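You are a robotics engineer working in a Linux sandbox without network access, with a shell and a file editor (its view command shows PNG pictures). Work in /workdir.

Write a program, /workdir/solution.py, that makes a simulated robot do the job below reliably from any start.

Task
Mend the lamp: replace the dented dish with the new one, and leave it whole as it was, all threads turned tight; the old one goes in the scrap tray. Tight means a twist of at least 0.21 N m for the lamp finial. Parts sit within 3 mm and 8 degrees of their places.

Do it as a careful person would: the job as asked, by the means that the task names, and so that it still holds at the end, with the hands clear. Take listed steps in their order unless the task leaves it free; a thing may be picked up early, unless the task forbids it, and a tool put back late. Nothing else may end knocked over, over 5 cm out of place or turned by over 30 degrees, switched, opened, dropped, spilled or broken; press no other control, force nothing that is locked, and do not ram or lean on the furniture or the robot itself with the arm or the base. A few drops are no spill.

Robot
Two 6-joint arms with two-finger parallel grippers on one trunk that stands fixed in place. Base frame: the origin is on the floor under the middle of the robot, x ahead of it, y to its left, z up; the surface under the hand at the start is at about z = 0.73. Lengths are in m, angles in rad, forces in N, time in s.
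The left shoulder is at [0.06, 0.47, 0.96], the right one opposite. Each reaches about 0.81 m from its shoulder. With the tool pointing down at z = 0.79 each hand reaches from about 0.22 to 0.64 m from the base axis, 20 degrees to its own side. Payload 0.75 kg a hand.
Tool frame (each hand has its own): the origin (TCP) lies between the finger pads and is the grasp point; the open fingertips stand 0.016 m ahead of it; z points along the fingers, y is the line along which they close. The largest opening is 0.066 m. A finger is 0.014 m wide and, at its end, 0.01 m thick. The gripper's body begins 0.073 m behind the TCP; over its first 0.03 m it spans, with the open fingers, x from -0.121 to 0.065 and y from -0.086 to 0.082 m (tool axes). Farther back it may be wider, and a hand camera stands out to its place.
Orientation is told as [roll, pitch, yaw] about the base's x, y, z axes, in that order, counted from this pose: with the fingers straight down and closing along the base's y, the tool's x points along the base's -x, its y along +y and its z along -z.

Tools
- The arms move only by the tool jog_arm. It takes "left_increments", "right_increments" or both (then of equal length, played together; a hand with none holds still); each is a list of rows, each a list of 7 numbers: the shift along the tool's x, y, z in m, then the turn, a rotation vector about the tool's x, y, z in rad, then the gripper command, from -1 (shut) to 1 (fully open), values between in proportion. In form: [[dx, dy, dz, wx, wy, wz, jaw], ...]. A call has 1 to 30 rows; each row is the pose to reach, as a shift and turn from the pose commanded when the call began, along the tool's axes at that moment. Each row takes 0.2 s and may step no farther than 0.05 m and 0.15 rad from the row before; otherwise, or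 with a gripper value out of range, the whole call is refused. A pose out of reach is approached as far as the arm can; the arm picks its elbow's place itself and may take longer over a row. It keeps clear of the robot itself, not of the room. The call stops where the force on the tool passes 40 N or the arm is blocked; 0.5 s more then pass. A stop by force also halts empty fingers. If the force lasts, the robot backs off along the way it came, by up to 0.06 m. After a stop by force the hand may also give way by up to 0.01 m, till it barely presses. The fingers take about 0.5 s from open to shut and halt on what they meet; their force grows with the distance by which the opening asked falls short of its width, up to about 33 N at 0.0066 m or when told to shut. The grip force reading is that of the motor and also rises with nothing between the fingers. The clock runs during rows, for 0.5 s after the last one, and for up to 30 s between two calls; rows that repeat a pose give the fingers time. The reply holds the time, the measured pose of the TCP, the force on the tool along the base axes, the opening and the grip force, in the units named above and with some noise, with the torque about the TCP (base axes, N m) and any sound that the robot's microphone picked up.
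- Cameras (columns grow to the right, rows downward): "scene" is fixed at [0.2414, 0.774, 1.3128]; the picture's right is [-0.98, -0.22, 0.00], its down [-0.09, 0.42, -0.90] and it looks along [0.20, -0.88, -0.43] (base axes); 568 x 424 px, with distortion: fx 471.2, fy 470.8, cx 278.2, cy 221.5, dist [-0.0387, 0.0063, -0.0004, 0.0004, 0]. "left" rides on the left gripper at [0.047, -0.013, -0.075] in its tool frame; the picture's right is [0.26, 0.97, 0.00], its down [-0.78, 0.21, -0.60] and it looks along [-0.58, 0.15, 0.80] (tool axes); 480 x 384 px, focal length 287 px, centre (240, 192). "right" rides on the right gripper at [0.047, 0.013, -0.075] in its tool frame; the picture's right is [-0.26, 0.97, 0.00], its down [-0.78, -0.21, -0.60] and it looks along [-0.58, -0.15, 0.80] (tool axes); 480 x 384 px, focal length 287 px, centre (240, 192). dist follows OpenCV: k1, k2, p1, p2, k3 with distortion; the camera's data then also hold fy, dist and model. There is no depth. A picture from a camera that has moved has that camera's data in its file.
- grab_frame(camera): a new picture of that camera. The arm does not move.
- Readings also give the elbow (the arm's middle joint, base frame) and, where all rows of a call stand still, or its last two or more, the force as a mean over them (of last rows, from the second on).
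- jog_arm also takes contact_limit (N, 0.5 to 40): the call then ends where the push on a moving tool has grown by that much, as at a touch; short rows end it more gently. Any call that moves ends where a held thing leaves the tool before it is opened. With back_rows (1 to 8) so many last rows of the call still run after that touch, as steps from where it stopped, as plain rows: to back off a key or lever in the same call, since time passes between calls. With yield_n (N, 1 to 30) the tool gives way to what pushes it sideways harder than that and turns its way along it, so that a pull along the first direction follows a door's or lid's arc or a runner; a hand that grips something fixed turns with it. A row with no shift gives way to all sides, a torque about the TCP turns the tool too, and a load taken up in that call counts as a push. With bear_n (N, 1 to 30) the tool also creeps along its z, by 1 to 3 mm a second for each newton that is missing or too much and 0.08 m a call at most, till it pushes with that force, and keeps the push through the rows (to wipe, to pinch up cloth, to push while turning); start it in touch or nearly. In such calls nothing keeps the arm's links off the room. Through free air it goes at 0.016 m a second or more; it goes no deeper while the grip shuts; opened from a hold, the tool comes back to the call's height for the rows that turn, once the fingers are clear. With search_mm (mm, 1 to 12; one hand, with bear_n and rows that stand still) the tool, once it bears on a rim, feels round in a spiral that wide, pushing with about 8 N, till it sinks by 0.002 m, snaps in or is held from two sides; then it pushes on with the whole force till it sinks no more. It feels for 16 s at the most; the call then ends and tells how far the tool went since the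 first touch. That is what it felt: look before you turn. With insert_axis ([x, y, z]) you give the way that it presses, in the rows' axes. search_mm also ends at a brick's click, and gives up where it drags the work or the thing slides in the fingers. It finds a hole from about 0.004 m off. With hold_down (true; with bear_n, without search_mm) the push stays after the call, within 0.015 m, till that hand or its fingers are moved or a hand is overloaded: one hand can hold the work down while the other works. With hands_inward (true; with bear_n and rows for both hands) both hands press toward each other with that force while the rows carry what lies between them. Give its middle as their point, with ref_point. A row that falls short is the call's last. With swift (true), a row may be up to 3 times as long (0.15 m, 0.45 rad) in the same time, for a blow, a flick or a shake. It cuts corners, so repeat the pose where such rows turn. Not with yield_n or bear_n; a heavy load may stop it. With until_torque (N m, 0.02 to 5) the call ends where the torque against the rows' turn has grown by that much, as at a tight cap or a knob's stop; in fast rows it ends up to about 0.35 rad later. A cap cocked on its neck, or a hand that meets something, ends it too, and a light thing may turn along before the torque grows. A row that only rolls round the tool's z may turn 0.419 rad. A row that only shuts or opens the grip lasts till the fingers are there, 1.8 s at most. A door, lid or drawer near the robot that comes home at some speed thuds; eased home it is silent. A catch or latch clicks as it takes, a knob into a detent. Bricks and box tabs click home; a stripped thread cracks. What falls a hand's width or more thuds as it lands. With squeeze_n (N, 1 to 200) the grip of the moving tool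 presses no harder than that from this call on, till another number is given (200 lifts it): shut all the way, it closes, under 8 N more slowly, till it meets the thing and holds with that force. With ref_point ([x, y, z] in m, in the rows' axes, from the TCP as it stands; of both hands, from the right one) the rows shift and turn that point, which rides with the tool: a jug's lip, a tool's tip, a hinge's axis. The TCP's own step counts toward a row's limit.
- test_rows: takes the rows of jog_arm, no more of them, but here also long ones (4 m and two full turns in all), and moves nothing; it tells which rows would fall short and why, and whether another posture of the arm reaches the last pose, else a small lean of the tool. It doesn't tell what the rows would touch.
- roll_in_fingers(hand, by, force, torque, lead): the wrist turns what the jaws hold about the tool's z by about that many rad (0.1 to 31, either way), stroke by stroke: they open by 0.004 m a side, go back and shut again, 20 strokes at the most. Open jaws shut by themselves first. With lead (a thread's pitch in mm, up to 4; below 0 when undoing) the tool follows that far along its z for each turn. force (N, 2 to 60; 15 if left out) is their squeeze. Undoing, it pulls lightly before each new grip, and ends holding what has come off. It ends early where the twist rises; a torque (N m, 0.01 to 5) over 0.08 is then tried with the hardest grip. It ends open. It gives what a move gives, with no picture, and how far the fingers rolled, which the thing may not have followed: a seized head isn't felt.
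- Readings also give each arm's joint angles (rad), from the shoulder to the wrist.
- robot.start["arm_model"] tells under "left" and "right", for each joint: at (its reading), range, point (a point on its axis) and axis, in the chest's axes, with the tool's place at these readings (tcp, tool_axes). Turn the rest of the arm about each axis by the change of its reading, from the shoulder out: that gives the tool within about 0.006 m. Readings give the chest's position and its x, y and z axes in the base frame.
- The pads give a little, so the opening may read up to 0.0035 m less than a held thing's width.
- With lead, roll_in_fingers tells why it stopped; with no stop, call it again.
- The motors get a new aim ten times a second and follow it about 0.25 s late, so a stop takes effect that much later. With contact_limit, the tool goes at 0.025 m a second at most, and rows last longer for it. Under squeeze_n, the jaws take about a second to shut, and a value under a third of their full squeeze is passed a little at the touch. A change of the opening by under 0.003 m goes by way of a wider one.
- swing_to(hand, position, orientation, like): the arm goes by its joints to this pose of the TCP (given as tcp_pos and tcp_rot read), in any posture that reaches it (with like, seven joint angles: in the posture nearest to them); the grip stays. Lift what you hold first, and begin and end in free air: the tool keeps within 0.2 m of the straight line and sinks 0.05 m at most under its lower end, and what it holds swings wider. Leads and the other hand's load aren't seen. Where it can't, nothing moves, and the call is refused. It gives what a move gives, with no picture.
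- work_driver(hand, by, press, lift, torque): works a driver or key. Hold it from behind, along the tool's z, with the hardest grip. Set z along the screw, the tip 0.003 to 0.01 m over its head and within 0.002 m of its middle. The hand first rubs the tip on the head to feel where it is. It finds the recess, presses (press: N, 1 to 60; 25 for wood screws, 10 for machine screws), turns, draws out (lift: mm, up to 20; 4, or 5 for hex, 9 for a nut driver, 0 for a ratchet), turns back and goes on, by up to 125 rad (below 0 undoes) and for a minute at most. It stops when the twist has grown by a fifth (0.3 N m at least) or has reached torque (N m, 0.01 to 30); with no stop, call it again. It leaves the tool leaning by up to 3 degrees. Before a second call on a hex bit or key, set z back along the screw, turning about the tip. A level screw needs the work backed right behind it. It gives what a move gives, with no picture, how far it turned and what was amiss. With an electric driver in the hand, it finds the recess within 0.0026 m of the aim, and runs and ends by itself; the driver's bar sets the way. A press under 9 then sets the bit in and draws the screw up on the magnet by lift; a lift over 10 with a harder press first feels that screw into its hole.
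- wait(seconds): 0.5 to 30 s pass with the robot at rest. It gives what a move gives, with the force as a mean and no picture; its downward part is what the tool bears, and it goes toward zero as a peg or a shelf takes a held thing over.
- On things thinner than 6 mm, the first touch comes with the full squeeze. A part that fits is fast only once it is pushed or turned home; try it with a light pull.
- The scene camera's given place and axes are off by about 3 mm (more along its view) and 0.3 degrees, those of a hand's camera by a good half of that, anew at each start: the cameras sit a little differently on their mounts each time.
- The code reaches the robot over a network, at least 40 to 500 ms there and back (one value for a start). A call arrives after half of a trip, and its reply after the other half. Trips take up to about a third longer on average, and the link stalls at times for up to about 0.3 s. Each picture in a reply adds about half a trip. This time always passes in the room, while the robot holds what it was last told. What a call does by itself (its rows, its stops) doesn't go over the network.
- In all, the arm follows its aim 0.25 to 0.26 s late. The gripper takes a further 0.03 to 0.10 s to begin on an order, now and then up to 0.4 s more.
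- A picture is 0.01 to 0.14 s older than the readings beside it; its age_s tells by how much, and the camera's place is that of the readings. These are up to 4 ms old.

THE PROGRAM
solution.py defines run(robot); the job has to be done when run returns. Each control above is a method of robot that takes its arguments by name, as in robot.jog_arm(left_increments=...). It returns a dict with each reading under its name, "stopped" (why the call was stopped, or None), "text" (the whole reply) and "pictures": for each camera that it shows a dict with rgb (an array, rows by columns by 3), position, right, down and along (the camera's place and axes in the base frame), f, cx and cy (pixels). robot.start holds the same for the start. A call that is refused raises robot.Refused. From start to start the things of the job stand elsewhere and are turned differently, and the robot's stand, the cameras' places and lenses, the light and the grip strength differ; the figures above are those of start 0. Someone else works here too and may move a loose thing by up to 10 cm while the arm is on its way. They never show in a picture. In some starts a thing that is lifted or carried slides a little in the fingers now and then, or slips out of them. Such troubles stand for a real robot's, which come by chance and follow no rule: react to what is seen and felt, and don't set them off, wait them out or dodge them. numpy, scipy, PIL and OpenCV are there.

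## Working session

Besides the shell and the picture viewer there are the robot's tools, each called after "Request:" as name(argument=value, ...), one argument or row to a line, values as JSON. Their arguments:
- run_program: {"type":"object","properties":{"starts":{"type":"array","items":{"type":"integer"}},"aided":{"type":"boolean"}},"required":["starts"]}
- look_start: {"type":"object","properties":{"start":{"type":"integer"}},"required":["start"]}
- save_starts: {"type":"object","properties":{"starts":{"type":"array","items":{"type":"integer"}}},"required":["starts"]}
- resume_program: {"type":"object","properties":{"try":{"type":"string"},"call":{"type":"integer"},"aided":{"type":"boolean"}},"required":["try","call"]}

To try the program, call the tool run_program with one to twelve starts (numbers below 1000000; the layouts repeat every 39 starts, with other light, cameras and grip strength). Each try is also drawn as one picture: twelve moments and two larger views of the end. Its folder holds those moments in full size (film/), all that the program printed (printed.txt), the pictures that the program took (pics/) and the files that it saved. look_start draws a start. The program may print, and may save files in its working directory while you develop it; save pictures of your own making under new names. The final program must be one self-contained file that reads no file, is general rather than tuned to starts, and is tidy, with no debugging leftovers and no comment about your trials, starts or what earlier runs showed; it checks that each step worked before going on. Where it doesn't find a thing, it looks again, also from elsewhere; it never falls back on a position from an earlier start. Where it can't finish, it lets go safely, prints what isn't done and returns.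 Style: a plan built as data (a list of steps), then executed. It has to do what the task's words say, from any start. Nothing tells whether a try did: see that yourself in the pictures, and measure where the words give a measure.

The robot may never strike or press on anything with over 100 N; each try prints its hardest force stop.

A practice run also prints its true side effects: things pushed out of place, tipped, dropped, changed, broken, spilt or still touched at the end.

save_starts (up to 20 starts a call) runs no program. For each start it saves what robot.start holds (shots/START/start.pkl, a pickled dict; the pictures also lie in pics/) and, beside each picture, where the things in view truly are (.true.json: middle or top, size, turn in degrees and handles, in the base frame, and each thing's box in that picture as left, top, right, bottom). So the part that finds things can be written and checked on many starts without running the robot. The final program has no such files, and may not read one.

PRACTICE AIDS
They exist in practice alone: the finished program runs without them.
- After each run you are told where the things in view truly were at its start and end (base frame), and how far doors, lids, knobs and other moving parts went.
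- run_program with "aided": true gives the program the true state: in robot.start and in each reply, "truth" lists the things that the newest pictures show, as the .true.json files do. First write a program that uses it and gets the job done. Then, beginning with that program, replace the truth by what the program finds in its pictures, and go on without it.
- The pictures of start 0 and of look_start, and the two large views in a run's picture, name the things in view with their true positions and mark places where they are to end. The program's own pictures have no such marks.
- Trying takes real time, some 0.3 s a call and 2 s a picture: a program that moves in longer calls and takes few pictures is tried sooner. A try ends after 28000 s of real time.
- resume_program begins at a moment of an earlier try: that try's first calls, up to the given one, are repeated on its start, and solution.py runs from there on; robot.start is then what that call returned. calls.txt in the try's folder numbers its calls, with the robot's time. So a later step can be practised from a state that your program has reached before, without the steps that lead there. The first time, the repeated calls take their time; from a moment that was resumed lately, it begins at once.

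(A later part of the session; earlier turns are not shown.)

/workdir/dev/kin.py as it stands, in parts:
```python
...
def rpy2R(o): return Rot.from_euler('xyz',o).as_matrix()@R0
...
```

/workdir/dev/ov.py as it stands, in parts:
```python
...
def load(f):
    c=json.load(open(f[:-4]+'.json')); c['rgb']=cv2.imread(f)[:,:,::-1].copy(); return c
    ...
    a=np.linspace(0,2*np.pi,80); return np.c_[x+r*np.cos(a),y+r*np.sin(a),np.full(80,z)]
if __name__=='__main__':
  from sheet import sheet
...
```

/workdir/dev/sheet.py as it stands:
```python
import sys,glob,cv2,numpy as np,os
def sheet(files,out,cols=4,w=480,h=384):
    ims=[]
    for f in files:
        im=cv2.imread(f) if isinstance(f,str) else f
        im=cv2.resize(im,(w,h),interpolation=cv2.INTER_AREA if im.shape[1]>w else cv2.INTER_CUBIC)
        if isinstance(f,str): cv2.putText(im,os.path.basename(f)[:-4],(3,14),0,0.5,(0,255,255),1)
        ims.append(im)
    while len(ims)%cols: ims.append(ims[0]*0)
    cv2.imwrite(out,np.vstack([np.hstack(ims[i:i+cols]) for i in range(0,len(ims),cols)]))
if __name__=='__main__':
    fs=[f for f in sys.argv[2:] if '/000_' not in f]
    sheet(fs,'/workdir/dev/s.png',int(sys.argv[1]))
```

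View /workdir/dev/s.png

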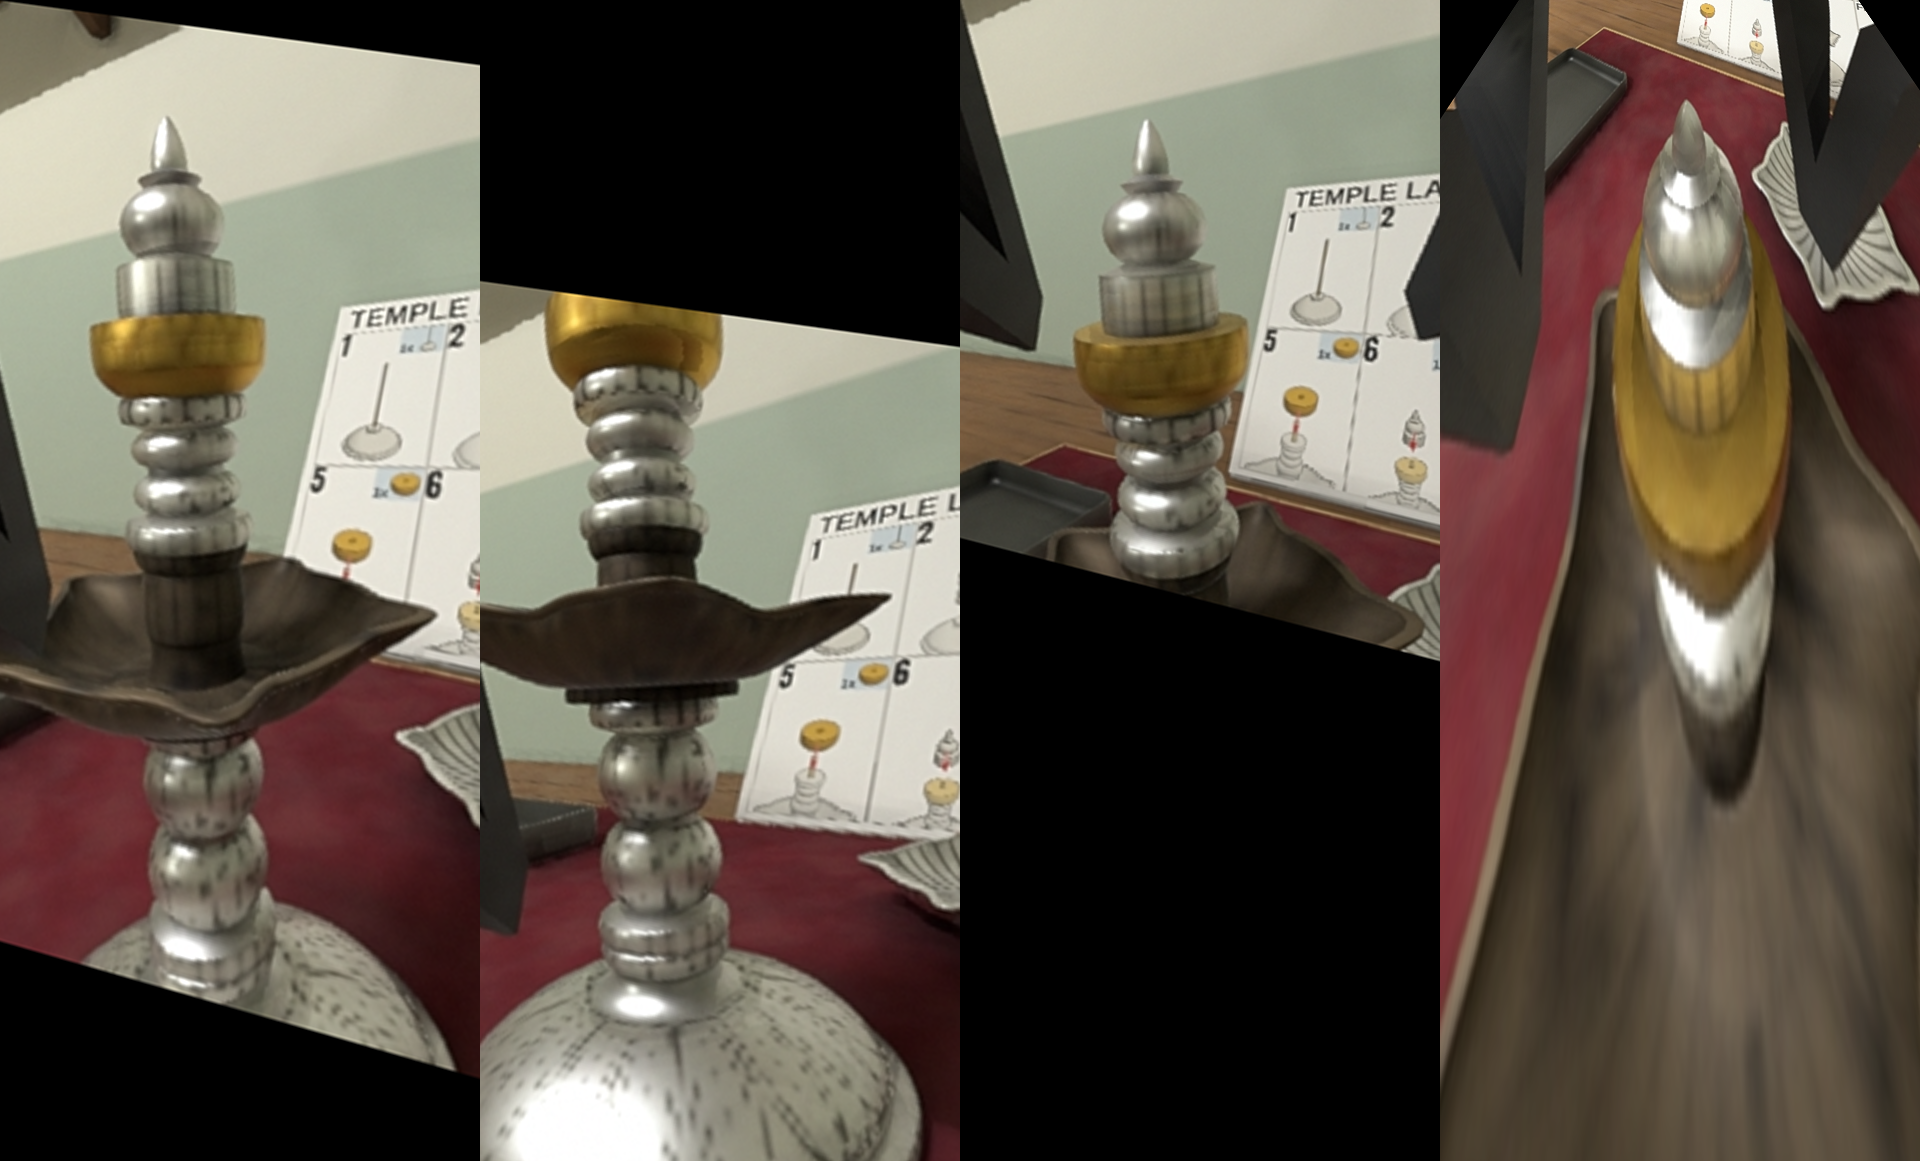

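```bash
cd /workdir; python - <<'E'
import cv2,numpy as np
fs=['runs/005_start0/pics/015_right.png','runs/009_start0/pics/098_right.png','runs/009_start0/pics/110_right.png','runs/009_start0/pics/094_right.png']
ims=[]
for f in fs:
    im=cv2.resize(cv2.imread(f),None,fx=2,fy=2,interpolation=cv2.INTER_CUBIC)
    im=(255*(im/255.)**0.7).astype('u1')
    ims.append(im)
cv2.imwrite('dev/s.png',np.vstack([np.hstack(ims[:2]),np.hstack(ims[2:])]))
E
```

```text
(no output)
```

View /workdir/dev/s.png

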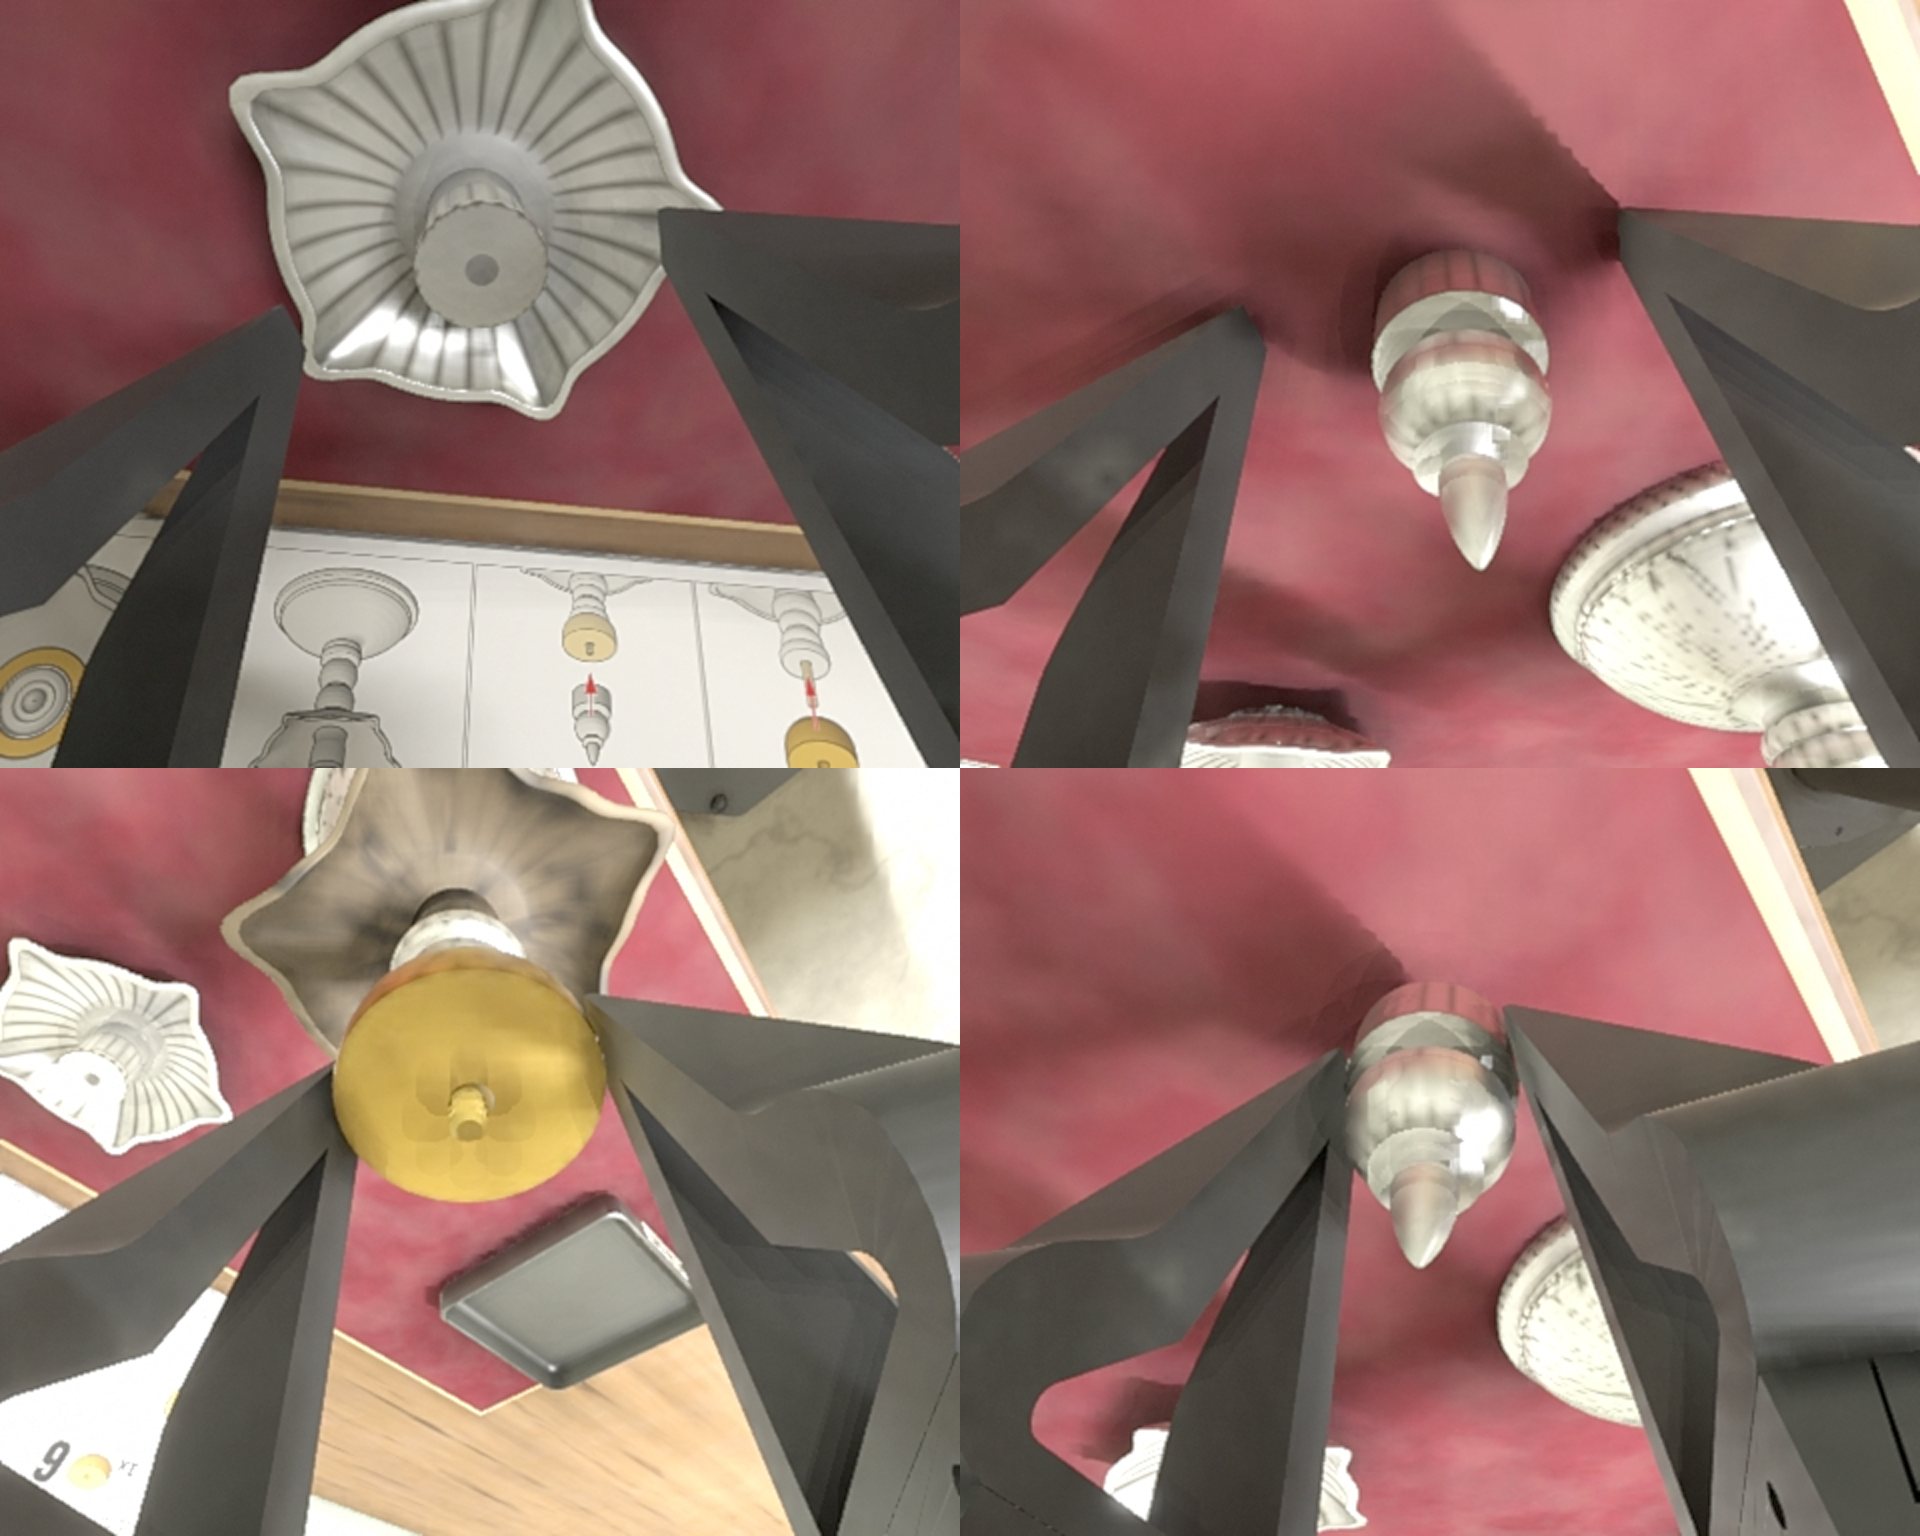

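```bash
cd /workdir; python - <<'E'
import sys; sys.path.insert(0,'dev')
from kin import *
import pickle,glob
np.set_printoptions(precision=1,suppress=True)
r=pickle.load(open('runs/009_start0/snaps/004_right_released.pkl','rb'))
c=r['pictures']['right'];R=rpy2R(r['right_tcp_rot']);p=np.array(r['right_tcp_pos'])
e=R.T@(c['position']-p);A=np.array([c['right'],c['down'],c['along']])@R;print(e*1000,A.round(4).tolist(),r['right_width'])
def bp(u,v,y):
    d=A.T@[(u-240)/287,(v-192)/287,1];return (e+d*(y-e[1])/d[1])*1000
for w,L,Rr in((.066,[(141,153),(0,222),(153,174),(116,384)],[(330,103),(480,112),(331,130),(480,372)]),(.0283,[(189,140),(0,247),(196,195),(175,384)],[(272,118),(465,150),(280,150),(387,384)]),(.0425,[(165,151),(0,245),(177,195),(152,384)],[(293,113),(480,137),(305,155),(419,384)])):
    print(w,[bp(*x,-w/2) for x in L]);print('   ',[bp(*x,w/2) for x in Rr])
E
python dev/sheet.py 8 $(for s in 1 2 3 4 5 6 7 8 9 10 11 12; do cp shots/$s/pics/000_left.png /tmp/l$s.png; cp shots/$s/pics/000_right.png /tmp/r$s.png; echo /tmp/l$s.png /tmp/r$s.png; done); python -c "
import cv2;im=cv2.imread('dev/s.png');cv2.imwrite('dev/s.png',cv2.resize(im,None,fx=.5,fy=.5,interpolation=cv2.INTER_AREA))"
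```

```text
Traceback (most recent call last):
  File "<stdin>", line 6, in <module>
KeyError: 'right_tcp_rot'
```

View /workdir/dev/s.png

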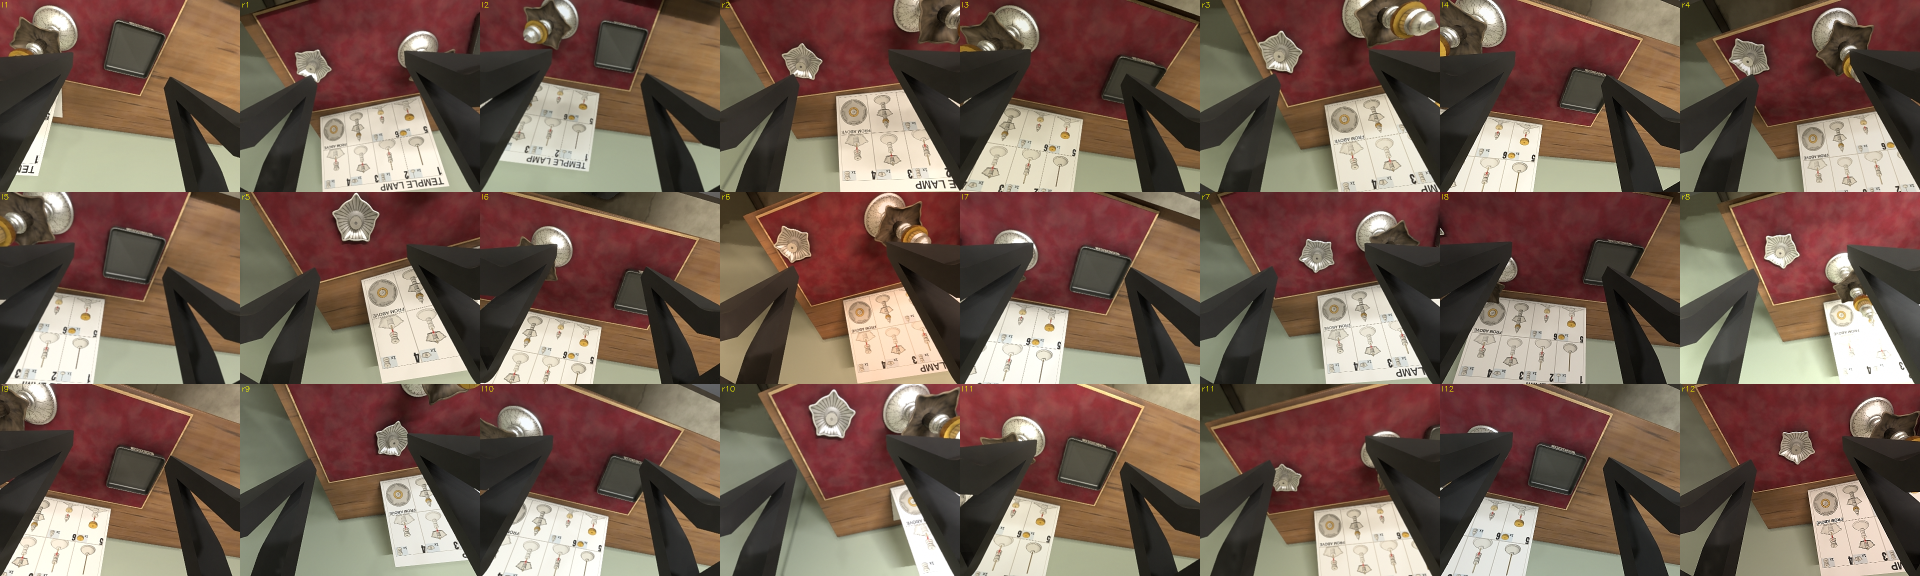

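```bash
cd /workdir; cat > dev/fing.py <<'E'
import sys; sys.path.insert(0,'dev')
from kin import *
import pickle,glob,cv2
np.set_printoptions(precision=2,suppress=True)
ims=[]
for h in('left','right'):
    E=[];A=[];M=[]
    for s in range(39):
        d=pickle.load(open(f'shots/{s}/start.pkl','rb'));c=d['pictures'][h];R=rpy2R(d[h+'_tcp_rot']);p=np.array(d[h+'_tcp_pos'])
        E.append(R.T@(c['position']-p));A.append(np.array([c['right'],c['down'],c['along']])@R);M.append(c['rgb'])
    e=np.mean(E,0);A=np.mean(A,0);print(h,e*1000,np.std(E,0)*1000,A.round(4).tolist())
    ims.append(np.median(M,0).astype('u1')[:,:,::-1])
cv2.imwrite('dev/s.png',(255*(cv2.resize(np.hstack(ims),None,fx=2,fy=2)/255.)**.6).astype('u1'))
def bp(u,v,y):
    d=A.T@[(u-240)/287,(v-192)/287,1];return (e+d*(y-e[1])/d[1])*1000
for w,L,Rr in((.066,[(141,153),(0,222),(153,174),(116,384)],[(330,103),(480,112),(331,130),(480,372)]),(.0283,[(189,140),(0,247),(196,195),(175,384)],[(272,118),(465,150),(280,150),(387,384)]),(.0425,[(165,151),(0,245),(177,195),(152,384)],[(293,113),(480,137),(305,155),(419,384)])):
    print(w,*[bp(*x,-w/2) for x in L]);print('   ',*[bp(*x,w/2) for x in Rr])
r=pickle.load(open('runs/009_start0/snaps/004_right_released.pkl','rb'));print(r.keys(),r['text'])
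E
python dev/fing.py
```

```text
left [ 47.16 -12.38 -75.92] [0.27 0.32 0.14] [[0.256, 0.9667, 0.0], [-0.7757, 0.2054, -0.5968], [-0.5769, 0.1528, 0.8024]]
right [ 47.14  12.38 -75.8 ] [0.47 0.62 0.16] [[-0.256, 0.9667, -0.0002], [-0.7756, -0.2055, -0.5968], [-0.5769, -0.1526, 0.8024]]
0.066 [  9.17 -33.    11.73] [ 26.63 -33.   -41.6 ] [ -0.13 -33.    12.29] [-16.04 -33.   -49.94]
    [ 7.05 33.   19.2 ] [ 30.52  33.   -47.79] [-3.86 33.   21.02] [ -2.85  33.   -59.05]
0.0283 [ 11.01 -14.15   8.35] [ 33.57 -14.15 -57.54] [ -0.67 -14.15  -6.06] [ -6.96 -14.15 -54.78]
    [-40.48  14.15 130.85] [ 45.29  14.15 -73.32] [-25.08  14.15  52.95] [ 36.58  14.15 -72.33]
0.0425 [ 11.41 -21.25   3.64] [ 30.1  -21.25 -52.48] [ -1.34 -21.25  -2.82] [-11.2  -21.25 -52.67]
    [ 3.   21.25 28.1 ] [ 38.95  21.25 -64.11] [-3.95 21.25  8.18] [ 11.56  21.25 -64.37]
dict_keys(['stopped', 'text', 'taken', 'truth', 'pictures']) taken
```

View /workdir/dev/s.png

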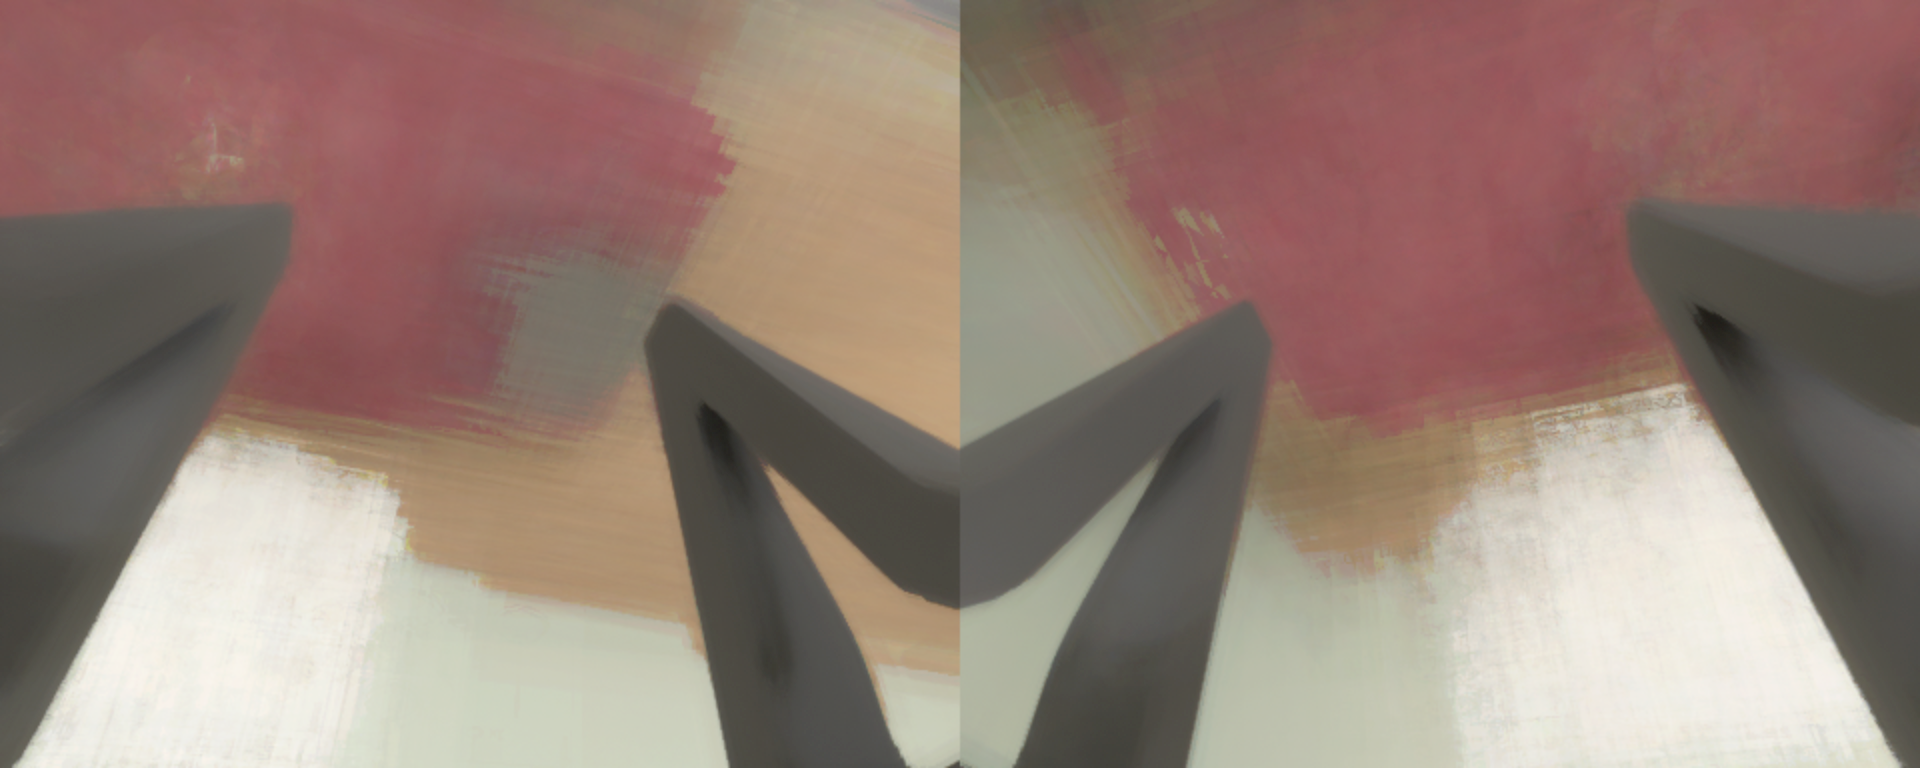

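```bash
cd /workdir; python - <<'E'
import numpy as np
np.set_printoptions(precision=2,suppress=True)
e=np.array([47.15,12.38,-75.85]);A=np.array([[-0.256, 0.9667, 0], [-0.7756, -0.2055, -0.5968], [-0.5769, -0.1526, 0.8024]])
ray=lambda u,v:A.T@[(u-240)/287,(v-192)/287,1]
S=np.array([1,-1,1])
def tri(a,b):
    d1=ray(*a)*S;d2=ray(*b);t=np.linalg.lstsq(np.c_[d1,-d2],e-e*S,rcond=None)[0];return e*S+t[0]*d1,e+t[1]*d2
print(tri((143,149),(334,100)),tri((155,172),(335,130)))
def line(a0,a1,b0,b1):
    n1=np.cross(ray(*a0),ray(*a1))*S;n2=np.cross(ray(*b0),ray(*b1))
    return [np.linalg.solve([n1,n2,[0,0,1]],[n1@(e*S),n2@e,z]) for z in(15,0,-30,-55)]
print(line((143,149),(0,221),(334,100),(480,106)));print(line((155,172),(113,384),(335,130),(473,384)))
E
```

```text
(array([ 8.86, 33.52, 15.42]), array([ 9.23, 33.53, 15.58])) (array([-0.41, 32.79, 13.94]), array([-0.47, 32.79, 13.91]))
[array([ 8.  , 38.17, 15.  ]), array([11.65, 43.01,  0.  ]), array([ 18.95,  52.7 , -30.  ]), array([ 25.03,  60.77, -55.  ])]
[array([ 0.07, 32.62, 15.  ]), array([-5.78, 34.32,  0.  ]), array([-17.5 ,  37.72, -30.  ]), array([-27.26,  40.55, -55.  ])]
```

```bash
cd /workdir; cat > dev/vis.py <<'E'
import cv2
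import numpy as np
from scipy.spatial.transform import Rotation

MM = 0.001
UP = np.array([0.0, 0.0, 1.0])


def rot(vector):
    return Rotation.from_rotvec(vector).as_matrix()


def rotvec(matrix):
    return Rotation.from_matrix(matrix).as_rotvec()


def norm(v):
    return np.linalg.norm(v, axis=-1)


def unit(v):
    return v / np.maximum(norm(v), 1e-12)[..., None]


def turn_onto(a, b):
    """The shortest rotation that takes direction a to direction b."""
    axis = np.cross(a, b)
    return rot(unit(axis) * np.arctan2(norm(axis), a @ b))


class Pose:
    """A place p and axes R (columns). Called on points, it maps them to the outer frame."""

    def __init__(self, p=(0, 0, 0), R=np.eye(3)):
        self.p, self.R = np.array(p, float), np.array(R, float)

    def __call__(self, points):
        return np.asarray(points) @ self.R.T + self.p

    def __matmul__(self, other):
        return Pose(self(other.p), self.R @ other.R)

    def __add__(self, shift):
        return Pose(self.p + shift, self.R)

    @property
    def inv(self):
        return Pose(-self.R.T @ self.p, self.R.T)

    @property
    def z(self):
        return self.R[:, 2]

    def turned(self, R, about):
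        return Pose(about + R @ (self.p - about), R @ self.R)


class Lathe:
    """A turned body, from its outline (radius, height in mm), bottom first."""

    def __init__(self, outline, bore=0.0):
        self.outline = np.array(outline, float).reshape(-1, 2) * MM
        self.height = self.outline[-1, 1]
        self.radius = self.outline[:, 0].max()
        self.bore = bore * MM

    def edges(self, eye, step):
        """Points, directions and outward normals of the lines that an eye sees."""
        line = np.vstack([[self.bore, self.outline[0, 1]], self.outline, [self.bore, self.height]])
        along = np.diff(line, axis=0)
        normal = unit(along[:, ::-1] * [1, -1])
        reach, bearing = np.hypot(*eye[:2]) + 1e-9, np.arctan2(eye[1], eye[0])
        rows = []
        for a, d, n in zip(line, along, normal):
            if abs(n[0]) > 0.05:
                cosine = (n[0] * a[0] - n[1] * (eye[2] - a[1])) / (n[0] * reach)
                if abs(cosine) < 1:
                    count = max(1, round(norm(d) / step))
                    for side in (-1, 1):
                        for k in range(count):
                            rows.append([*(a + d * (k + 0.5) / count), side * np.arccos(cosine), *unit(d), 0, *n, 1])
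        rows = [np.array(rows).reshape(-1, 9)]
        rings = list(zip(line[1:-1], normal[:-1], normal[1:]))
        if self.bore:
            rings += [(line[0], np.array([-1, 0]), normal[0]), (line[-1], normal[-1], np.array([-1, 0]))]
        for (r, z), n0, n1 in rings:
            if n0[0] * n1[1] - n0[1] * n1[0] <= 0:
                continue
            angle = np.linspace(-np.pi, np.pi, max(8, int(6.3 * r / step)), endpoint=False)
            f0, f1 = (n[0] * (reach * np.cos(angle) - r) + n[1] * (eye[2] - z) > 0 for n in (n0, n1))
            keep = (f0 != f1) | (f0 & f1 & (n0 @ n1 < 0.6))
            ring = np.tile([r, z, 0, 0, 0, 1, *unit(n0 + n1), 0], (keep.sum(), 1))
            ring[:, 2], ring[:, 8] = angle[keep], (f0 != f1)[keep] & (r > self.bore)
            rows.append(ring)
        r, z, angle, tr, tz, ta, nr, nz, outer = np.vstack(rows).T
        out = np.stack([np.cos(angle + bearing), np.sin(angle + bearing), 0 * angle], 1)
        mix = lambda radial, upward: out * radial[:, None] + UP * upward[:, None]
        return mix(r, z), mix(tr, tz) + np.cross(UP, out) * ta[:, None], mix(nr, nz) * outer[:, None]

    def hides(self, points, rays):
        """Which points lie behind this body; rays holds samples on their way to the eye."""
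        limit = np.interp(rays[..., 2], self.outline[:, 1], self.outline[:, 0], left=0, right=0)
        return (np.hypot(rays[..., 0], rays[..., 1]) < limit - 0.4 * MM).any(1)


class Bowl:
    """The five-spouted bowl of a dish, from its rim (angle from a spout, radius, height)."""

    def __init__(self, rim, seen=True):
        self.table = np.array(rim, float).reshape(-1, 3) * [np.pi / 180, MM, MM]
        self.seen = seen

    def rim(self, angle):
        off = np.abs((angle + np.pi / 5) % (2 * np.pi / 5) - np.pi / 5)
        r, z = (np.interp(off, self.table[:, 0], self.table[:, k]) for k in (1, 2))
        return np.stack([r * np.cos(angle), r * np.sin(angle), z], -1)

    def edges(self, eye, step):
        angle = np.linspace(0, 2 * np.pi, int(0.3 / step) * self.seen, endpoint=False)
        along = unit(self.rim(angle + 0.02) - self.rim(angle - 0.02))
        return self.rim(angle), along, np.cross(along, UP)

    def hides(self, points, rays):
        def inside(q, slack):
            rim = self.rim(np.arctan2(q[..., 1], q[..., 0]))
            share = np.hypot(q[..., 0], q[..., 1]) / norm(rim[..., :2])
            floor = rim[..., 2] * np.clip((share - 0.45) / 0.55, 0.1, 1)
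            return (share < 1 + slack) & (q[..., 2] > floor - 0.05 * slack) & (q[..., 2] < rim[..., 2] + 0.05 * slack)
        return inside(rays, 0.0).any(1) & ~(inside(points, 0.03) & (points[:, 2] > 10 * MM))


class Wire:
    """Straight edges, each given by its two ends (mm)."""

    def __init__(self, segments):
        self.segments = np.array(segments, float) * MM

    def edges(self, eye, step):
        rows = [(a + (b - a) * t, unit(b - a), np.zeros(3)) for a, b in self.segments
                for t in np.linspace(0, 1, int(norm(b - a) / step) + 4)[1:-1]]
        return tuple(np.array(rows).transpose(1, 0, 2))

    def hides(self, points, rays):
        return np.zeros(len(points), bool)


SHAPES = dict(
    foot=[Lathe([58, 0, 58, 5, 56, 7.5, 52, 9, 50, 13, 44, 20, 35, 26, 22, 31, 15, 34, 12, 37, 15, 40, 15, 44])],
    rod=[Lathe([3, 44, 3, 203])],
    long=[Lathe([14, 0, 15.3, 1.5, 15.3, 5, 13.5, 6.5, 9.5, 8, 12.8, 12, 14.2, 16, 14.2, 20.5, 12.8, 24.5, 9.5, 29, 12.8, 33.5, 14.2, 37.5, 14.2, 42, 12.8, 46, 9.5, 50, 13.5, 51.5, 15.3, 53, 15.3, 56.5, 14, 58], 3.5)],
    dish=[Lathe([21, 0, 21, 3.5, 11, 3.6, 11, 14, 12, 15, 12, 34, 13.5, 35.5, 13.5, 40], 3.5),
          Bowl([0, 55, 26, 3, 54, 25.7, 6, 50.5, 24.5, 10, 47.3, 23.3, 15, 45.6, 22.5, 22, 45, 22, 36, 45, 22])],
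    stem=[Lathe([14, 0, 15.2, 1.5, 15.2, 5, 13.5, 6.5, 9.5, 8, 12.3, 10, 13.3, 13, 12.3, 16, 9.5, 18, 12.3, 20, 13.3, 23, 12.3, 26, 9.5, 28, 13.5, 29.5, 15.2, 31, 15.2, 34.5, 14, 36], 3.5)],
    collar=[Lathe([15, 0, 18, 2, 20.2, 4.5, 21.5, 8.5, 21.5, 18], 3.5)],
    finial=[Lathe([14.5, 0, 14.5, 14.3, 7.5, 16.5, 10.8, 19.5, 12.4, 23, 12.4, 27, 10.5, 31, 5.5, 34, 7.6, 36.3, 3.5, 38.3, 4.4, 41.3, 3.3, 47, 0.5, 52])],
)
SHAPES['old'] = [SHAPES['dish'][0], Bowl(SHAPES['dish'][1].table * [180 / np.pi, 1000, 1000], False)]
SEAT = dict(foot=0, rod=0, long=.044, dish=.102, old=.102, stem=.142, collar=.178, finial=.196)


def model_of(*names):
    base = SEAT[names[0]]
    return [(shape, SEAT[n] - base) for n in names for shape in SHAPES[n]]


FINGER = np.array([[25, 27.8, -55], [9, 0.5, 15.5], [-0.4, -0.2, 14], [-27.3, 7.5, -55]]) * MM
MOUNT = np.array([47.15, 12.38, -75.85]) * MM
MOUNT_AXES = np.array([[-0.256, 0.9667, 0], [-0.7756, -0.2055, -0.5968], [-0.5769, -0.1526, 0.8024]]).T


def sample(image, uv):
    uv = uv.astype(np.float32)
    return cv2.remap(image, uv[..., 0], uv[..., 1], cv2.INTER_LINEAR)


class Picture:
    def __init__(self, shot, camera, tool, width):
        self.rgb, self.camera, self.tool = shot['rgb'], camera, tool
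        self.f, self.centre = shot['f'], np.array([shot['cx'], shot['cy']]) - 0.5
        smooth = cv2.GaussianBlur(self.rgb.astype(np.float32), (0, 0), 0.8)
        gx, gy = (cv2.Sobel(smooth, -1, *order) / 8 for order in ((1, 0), (0, 1)))
        xx, yy, xy = (gx * gx).sum(2), (gy * gy).sum(2), (gx * gy).sum(2)
        self.tensor = np.dstack([xx - yy, 2 * xy, xx + yy])
        self.free = np.zeros(xx.shape, np.uint8)
        self.free[3:-3, 3:-3] = 1
        if width is not None:
            for side in (-1, 1):
                uv = self.project(tool((FINGER + [0, width / 2, 0]) * [1, side, 1]))
                wedge = [uv[1] + 900 * unit(uv[0] - uv[1]), uv[1], uv[2], uv[2] + 900 * unit(uv[3] - uv[2])]
                wedge = np.round(wedge).astype(np.int32)
                cv2.fillPoly(self.free, [wedge], 0)
                cv2.polylines(self.free, [wedge], True, 0, 11)
        self.field = self.tensor[..., :2] / (self.tensor[..., 2:] + 60)

    def project(self, points):
        local = (points - self.camera.p) @ self.camera.R
        return local[..., :2] / np.maximum(local[..., 2:], 0.005) * self.f + self.centre

    def shows(self, uv):
        return cv2.remap(self.free, *np.atleast_3d(uv.T).astype(np.float32), cv2.INTER_NEAREST).reshape(uv.T.shape[1:]).T > 0

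    def outline(self, model, pose, spacing=3.0):
        """The model's edges that face the camera, in the model's own frame."""
        eye = pose.inv(self.camera.p)
        found = []
        for index, (shape, level) in enumerate(model):
            middle = getattr(shape, 'height', 0.02) / 2 + level
            step = spacing * norm(eye - middle * UP) / self.f
            points, along, outward = shape.edges(eye - level * UP, step)
            found.append(np.c_[points + level * UP, along, outward, np.full(len(points), index)])
        found = np.vstack(found)
        points = found[:, :3]
        rays = points[:, None] + unit(eye - points)[:, None] * (np.linspace(0.04, 0.42, 45) ** 2)[:, None]
        for shape, level in model:
            keep = ~shape.hides(found[:, :3] - level * UP, rays - level * UP)
            found, rays = found[keep], rays[keep]
        return found

    def lines(self, found, pose):
        """Where those edges fall in the picture, and their normals there."""
        points = pose(found[:, :3])
        uv = self.project(points)
        along = unit(self.project(points + 1e-4 * found[:, 3:6] @ pose.R.T) - uv)
        return points, uv, along[:, ::-1] * [1, -1]


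def doubled(normals):
    return np.stack([normals[:, 0] ** 2 - normals[:, 1] ** 2, 2 * normals[:, 0] * normals[:, 1]], 1)


def match(picture, found, pose, reach):
    """For each edge point: how far along its normal the picture has that edge, and how surely."""
    points, uv, normals = picture.lines(found, pose)
    offsets = np.arange(-reach - 1, reach + 1.1, 0.5)
    tensor = sample(picture.tensor, uv[:, None] + offsets[:, None] * normals[:, None])
    aligned = np.maximum((tensor[..., :2] * doubled(normals)[:, None]).sum(2) * 2 - tensor[..., 2], 0)
    strength = np.sqrt(aligned)
    peak = (strength[:, 1:-1] >= strength[:, :-2]) & (strength[:, 1:-1] > strength[:, 2:])
    merit = peak * (strength / (strength + 8) * np.exp(-0.5 * (offsets / reach) ** 2))[:, 1:-1]
    best, rows = merit.argmax(1) + 1, np.arange(len(uv))
    a, b, c = (strength[rows, best + k] for k in (-1, 0, 1))
    offset = offsets[best] + 0.25 * np.clip((a - c) / np.minimum(a - 2 * b + c, -1e-6), -1, 1)
    sure = (merit.max(1) > 0) * b * b / (b * b + 40)
    camera = picture.camera
    depth = (points - camera.p) @ camera.z
    slope = np.c_[normals * picture.f, -(normals * (uv - picture.centre)).sum(1)] @ camera.R.T / depth[:, None]
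    return points, slope, offset, sure, picture.shows(uv)


def refine(picture, model, pose, prior, spread, reaches=(8, 6, 4, 3, 2, 2, 2)):
    """Gauss-Newton fit of the pose. spread is the covariance of (shift, turn) around the prior."""
    stiffness = np.linalg.inv(spread)
    for k, reach in enumerate(reaches):
        if k in (0, 2, 5):
            found = picture.outline(model, pose)
        if len(found) < 8:
            return pose, 0.0, 0
        points, slope, offset, sure, shown = match(picture, found, pose, reach)
        jacobian = np.c_[slope, np.cross(points - pose.p, slope)]
        drift = np.r_[pose.p - prior.p, rotvec(pose.R @ prior.R.T)]
        step = np.zeros(6)
        for _ in range(4):
            scale = reach / 3
            weight = 0.25 * shown * sure / (1 + ((offset - jacobian @ step) / scale) ** 2) / scale ** 2
            step = np.linalg.solve(jacobian.T * weight @ jacobian + stiffness,
                                   jacobian.T @ (weight * offset) - stiffness @ drift)
        pose = Pose(pose.p + step[:3], rot(step[3:]) @ pose.R)
    good = sure * np.exp(-0.5 * ((offset - jacobian @ step) / 0.9) ** 2)
    return pose, (good * shown).sum() / max(shown.sum(), 1), int(shown.sum())


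def covariance(pose, pivot, shift, lean, spin, camera_turn):
    """Uncertainty of a thing's pose: its own, plus that of the camera's aim about the pivot."""
    own = np.diag(np.r_[np.broadcast_to(shift, 3), lean, lean, spin] ** 2)
    lever = np.r_[np.cross(np.eye(3), pose.p - pivot).T, np.eye(3)]
    return own + lever @ lever.T * camera_turn ** 2


def search(picture, model, prior, spread, tries=6000, keep=5):
    """Tries many poses around the prior on a blurred edge map, then refines the best few."""
    found = picture.outline(model, prior, 6.0)
    if len(found) < 8:
        return prior, 0.0, 0
    points, uv, normals = picture.lines(found, prior)
    angles = doubled(normals).astype(np.float32)
    arms = (points - prior.p).astype(np.float32)
    random = np.random.default_rng(0)
    root = np.linalg.cholesky(spread)
    steps = random.normal(size=(tries, 6)) @ root.T
    steps[0] = 0
    for blur, shrink in ((5.0, 0.25), (3.5, 0.12), (2.5, 0.0)):
        field = cv2.GaussianBlur(picture.field * picture.free[..., None], (0, 0), blur)
        moved = points + steps[:, None, :3] + np.cross(steps[:, None, 3:], arms)
        score = (sample(field, picture.project(moved)) * angles).sum((1, 2))
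        best = steps[np.argsort(-score)[:60]]
        steps = np.r_[best, np.repeat(best, 30, 0) + shrink * random.normal(size=(1800, 6)) @ root.T]
    results, tried = [], []
    for step in best:
        pose = Pose(prior.p + step[:3], rot(step[3:]) @ prior.R)
        where = picture.project(pose(found[:, :3]))
        if len(tried) < keep and all(np.mean(norm(where - other)) > 6 for other in tried):
            tried.append(where)
            results.append(refine(picture, model, pose, prior, spread))
    return max(results, key=lambda r: (r[1] - 0.2) * r[2])
E
cat > dev/vt.py <<'E'
import sys,json,pickle,time; sys.path.insert(0,'/workdir/dev')
from vis import *
import vis
np.set_printoptions(precision=2,suppress=True,linewidth=200)
def mount(h):
    S=np.diag([1,1 if h=='right' else -1,1.]);U,_,V=np.linalg.svd(S@MOUNT_AXES@(np.eye(3) if h=='right' else np.diag([-1,1,1.])))
    return Pose(S@MOUNT,U@V)
def pic(c,h,w):
    U,_,V=np.linalg.svd(np.array([c['right'],c['down'],c['along']]).T);cam=Pose(c['position'],U@V)
    return Picture(c,cam,cam@mount(h).inv,w)
def loadpic(f,w=.066):
    c=json.load(open(f[:-4]+'.json')); c['rgb']=cv2.imread(f)[:,:,::-1].copy(); return pic(c,'left' if 'left' in f else 'right',w)
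def draw(P,items,txt='',k=2):
    im=P.rgb[:,:,::-1].copy();im[P.free==0]=im[P.free==0]//2+np.array([60,0,0],'u1');im=cv2.resize(im,None,fx=k,fy=k,interpolation=cv2.INTER_CUBIC)
    for model,pose in items:
        F=P.outline(model,pose);_,uv,_=P.lines(F,pose)
        for u in uv[np.abs(uv).max(1)<1000]: cv2.circle(im,tuple(np.round(((u+.5)*k-.5)*8).astype(int)),8 if k>1 else 3,(0,255,0),-1,cv2.LINE_AA,3)
    cv2.putText(im,txt,(3,16),0,.55,(0,255,255),1);return im
def sheet(ims,cols,out='/workdir/dev/s.png'):
    ims=list(ims)
    while len(ims)%cols: ims.append(ims[0]*0)
    cv2.imwrite(out,np.vstack([np.hstack(ims[i:i+cols]) for i in range(0,len(ims),cols)]))
if __name__=='__main__':
    ims=[]
    full=model_of('foot','long','old','stem','collar','finial')
    L=Pose([.403,-.126,.745],rot([0,0,np.radians(-45)]));D=Pose([.57,-.162,.745],rot([0,0,np.radians(-94)]))
    for f,m,T in(('005_start0/pics/023_right',full,L),('005_start0/pics/025_right',full,L),('005_start0/pics/015_right',model_of('dish'),D),('010_start0/pics/158_left',model_of('foot','rod','long'),L)):
        P=loadpic('runs/'+f+'.png');t=time.time()
        pose,sc,n=search(P,m,T,covariance(T,P.tool.p,.006,.001,.05,.05))
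        print(f,sc,n,time.time()-t,(pose.p-T.p)*1000,np.degrees(rotvec(pose.R@T.R.T)));ims.append(draw(P,[(m,pose)]))
    sheet(ims,2)
E
python dev/vt.py
```

```text
005_start0/pics/023_right 0.5439886878170425 568 2.3097281455993652 [-2.22  3.71 -1.47] [-2.35 -2.49  3.08]
005_start0/pics/025_right 0.5451874712221685 546 0.601778507232666 [-8.35  8.25 -0.62] [-2.01 -2.1   3.65]
005_start0/pics/015_right 0.4786561157590418 300 0.27821993827819824 [ 4.37 -2.54  0.36] [  0.27  -0.01 -11.21]
010_start0/pics/158_left 0.6344025911143533 316 0.4843623638153076 [-19.11 -15.69   5.86] [ 1.57 -2.09 -7.04]
```

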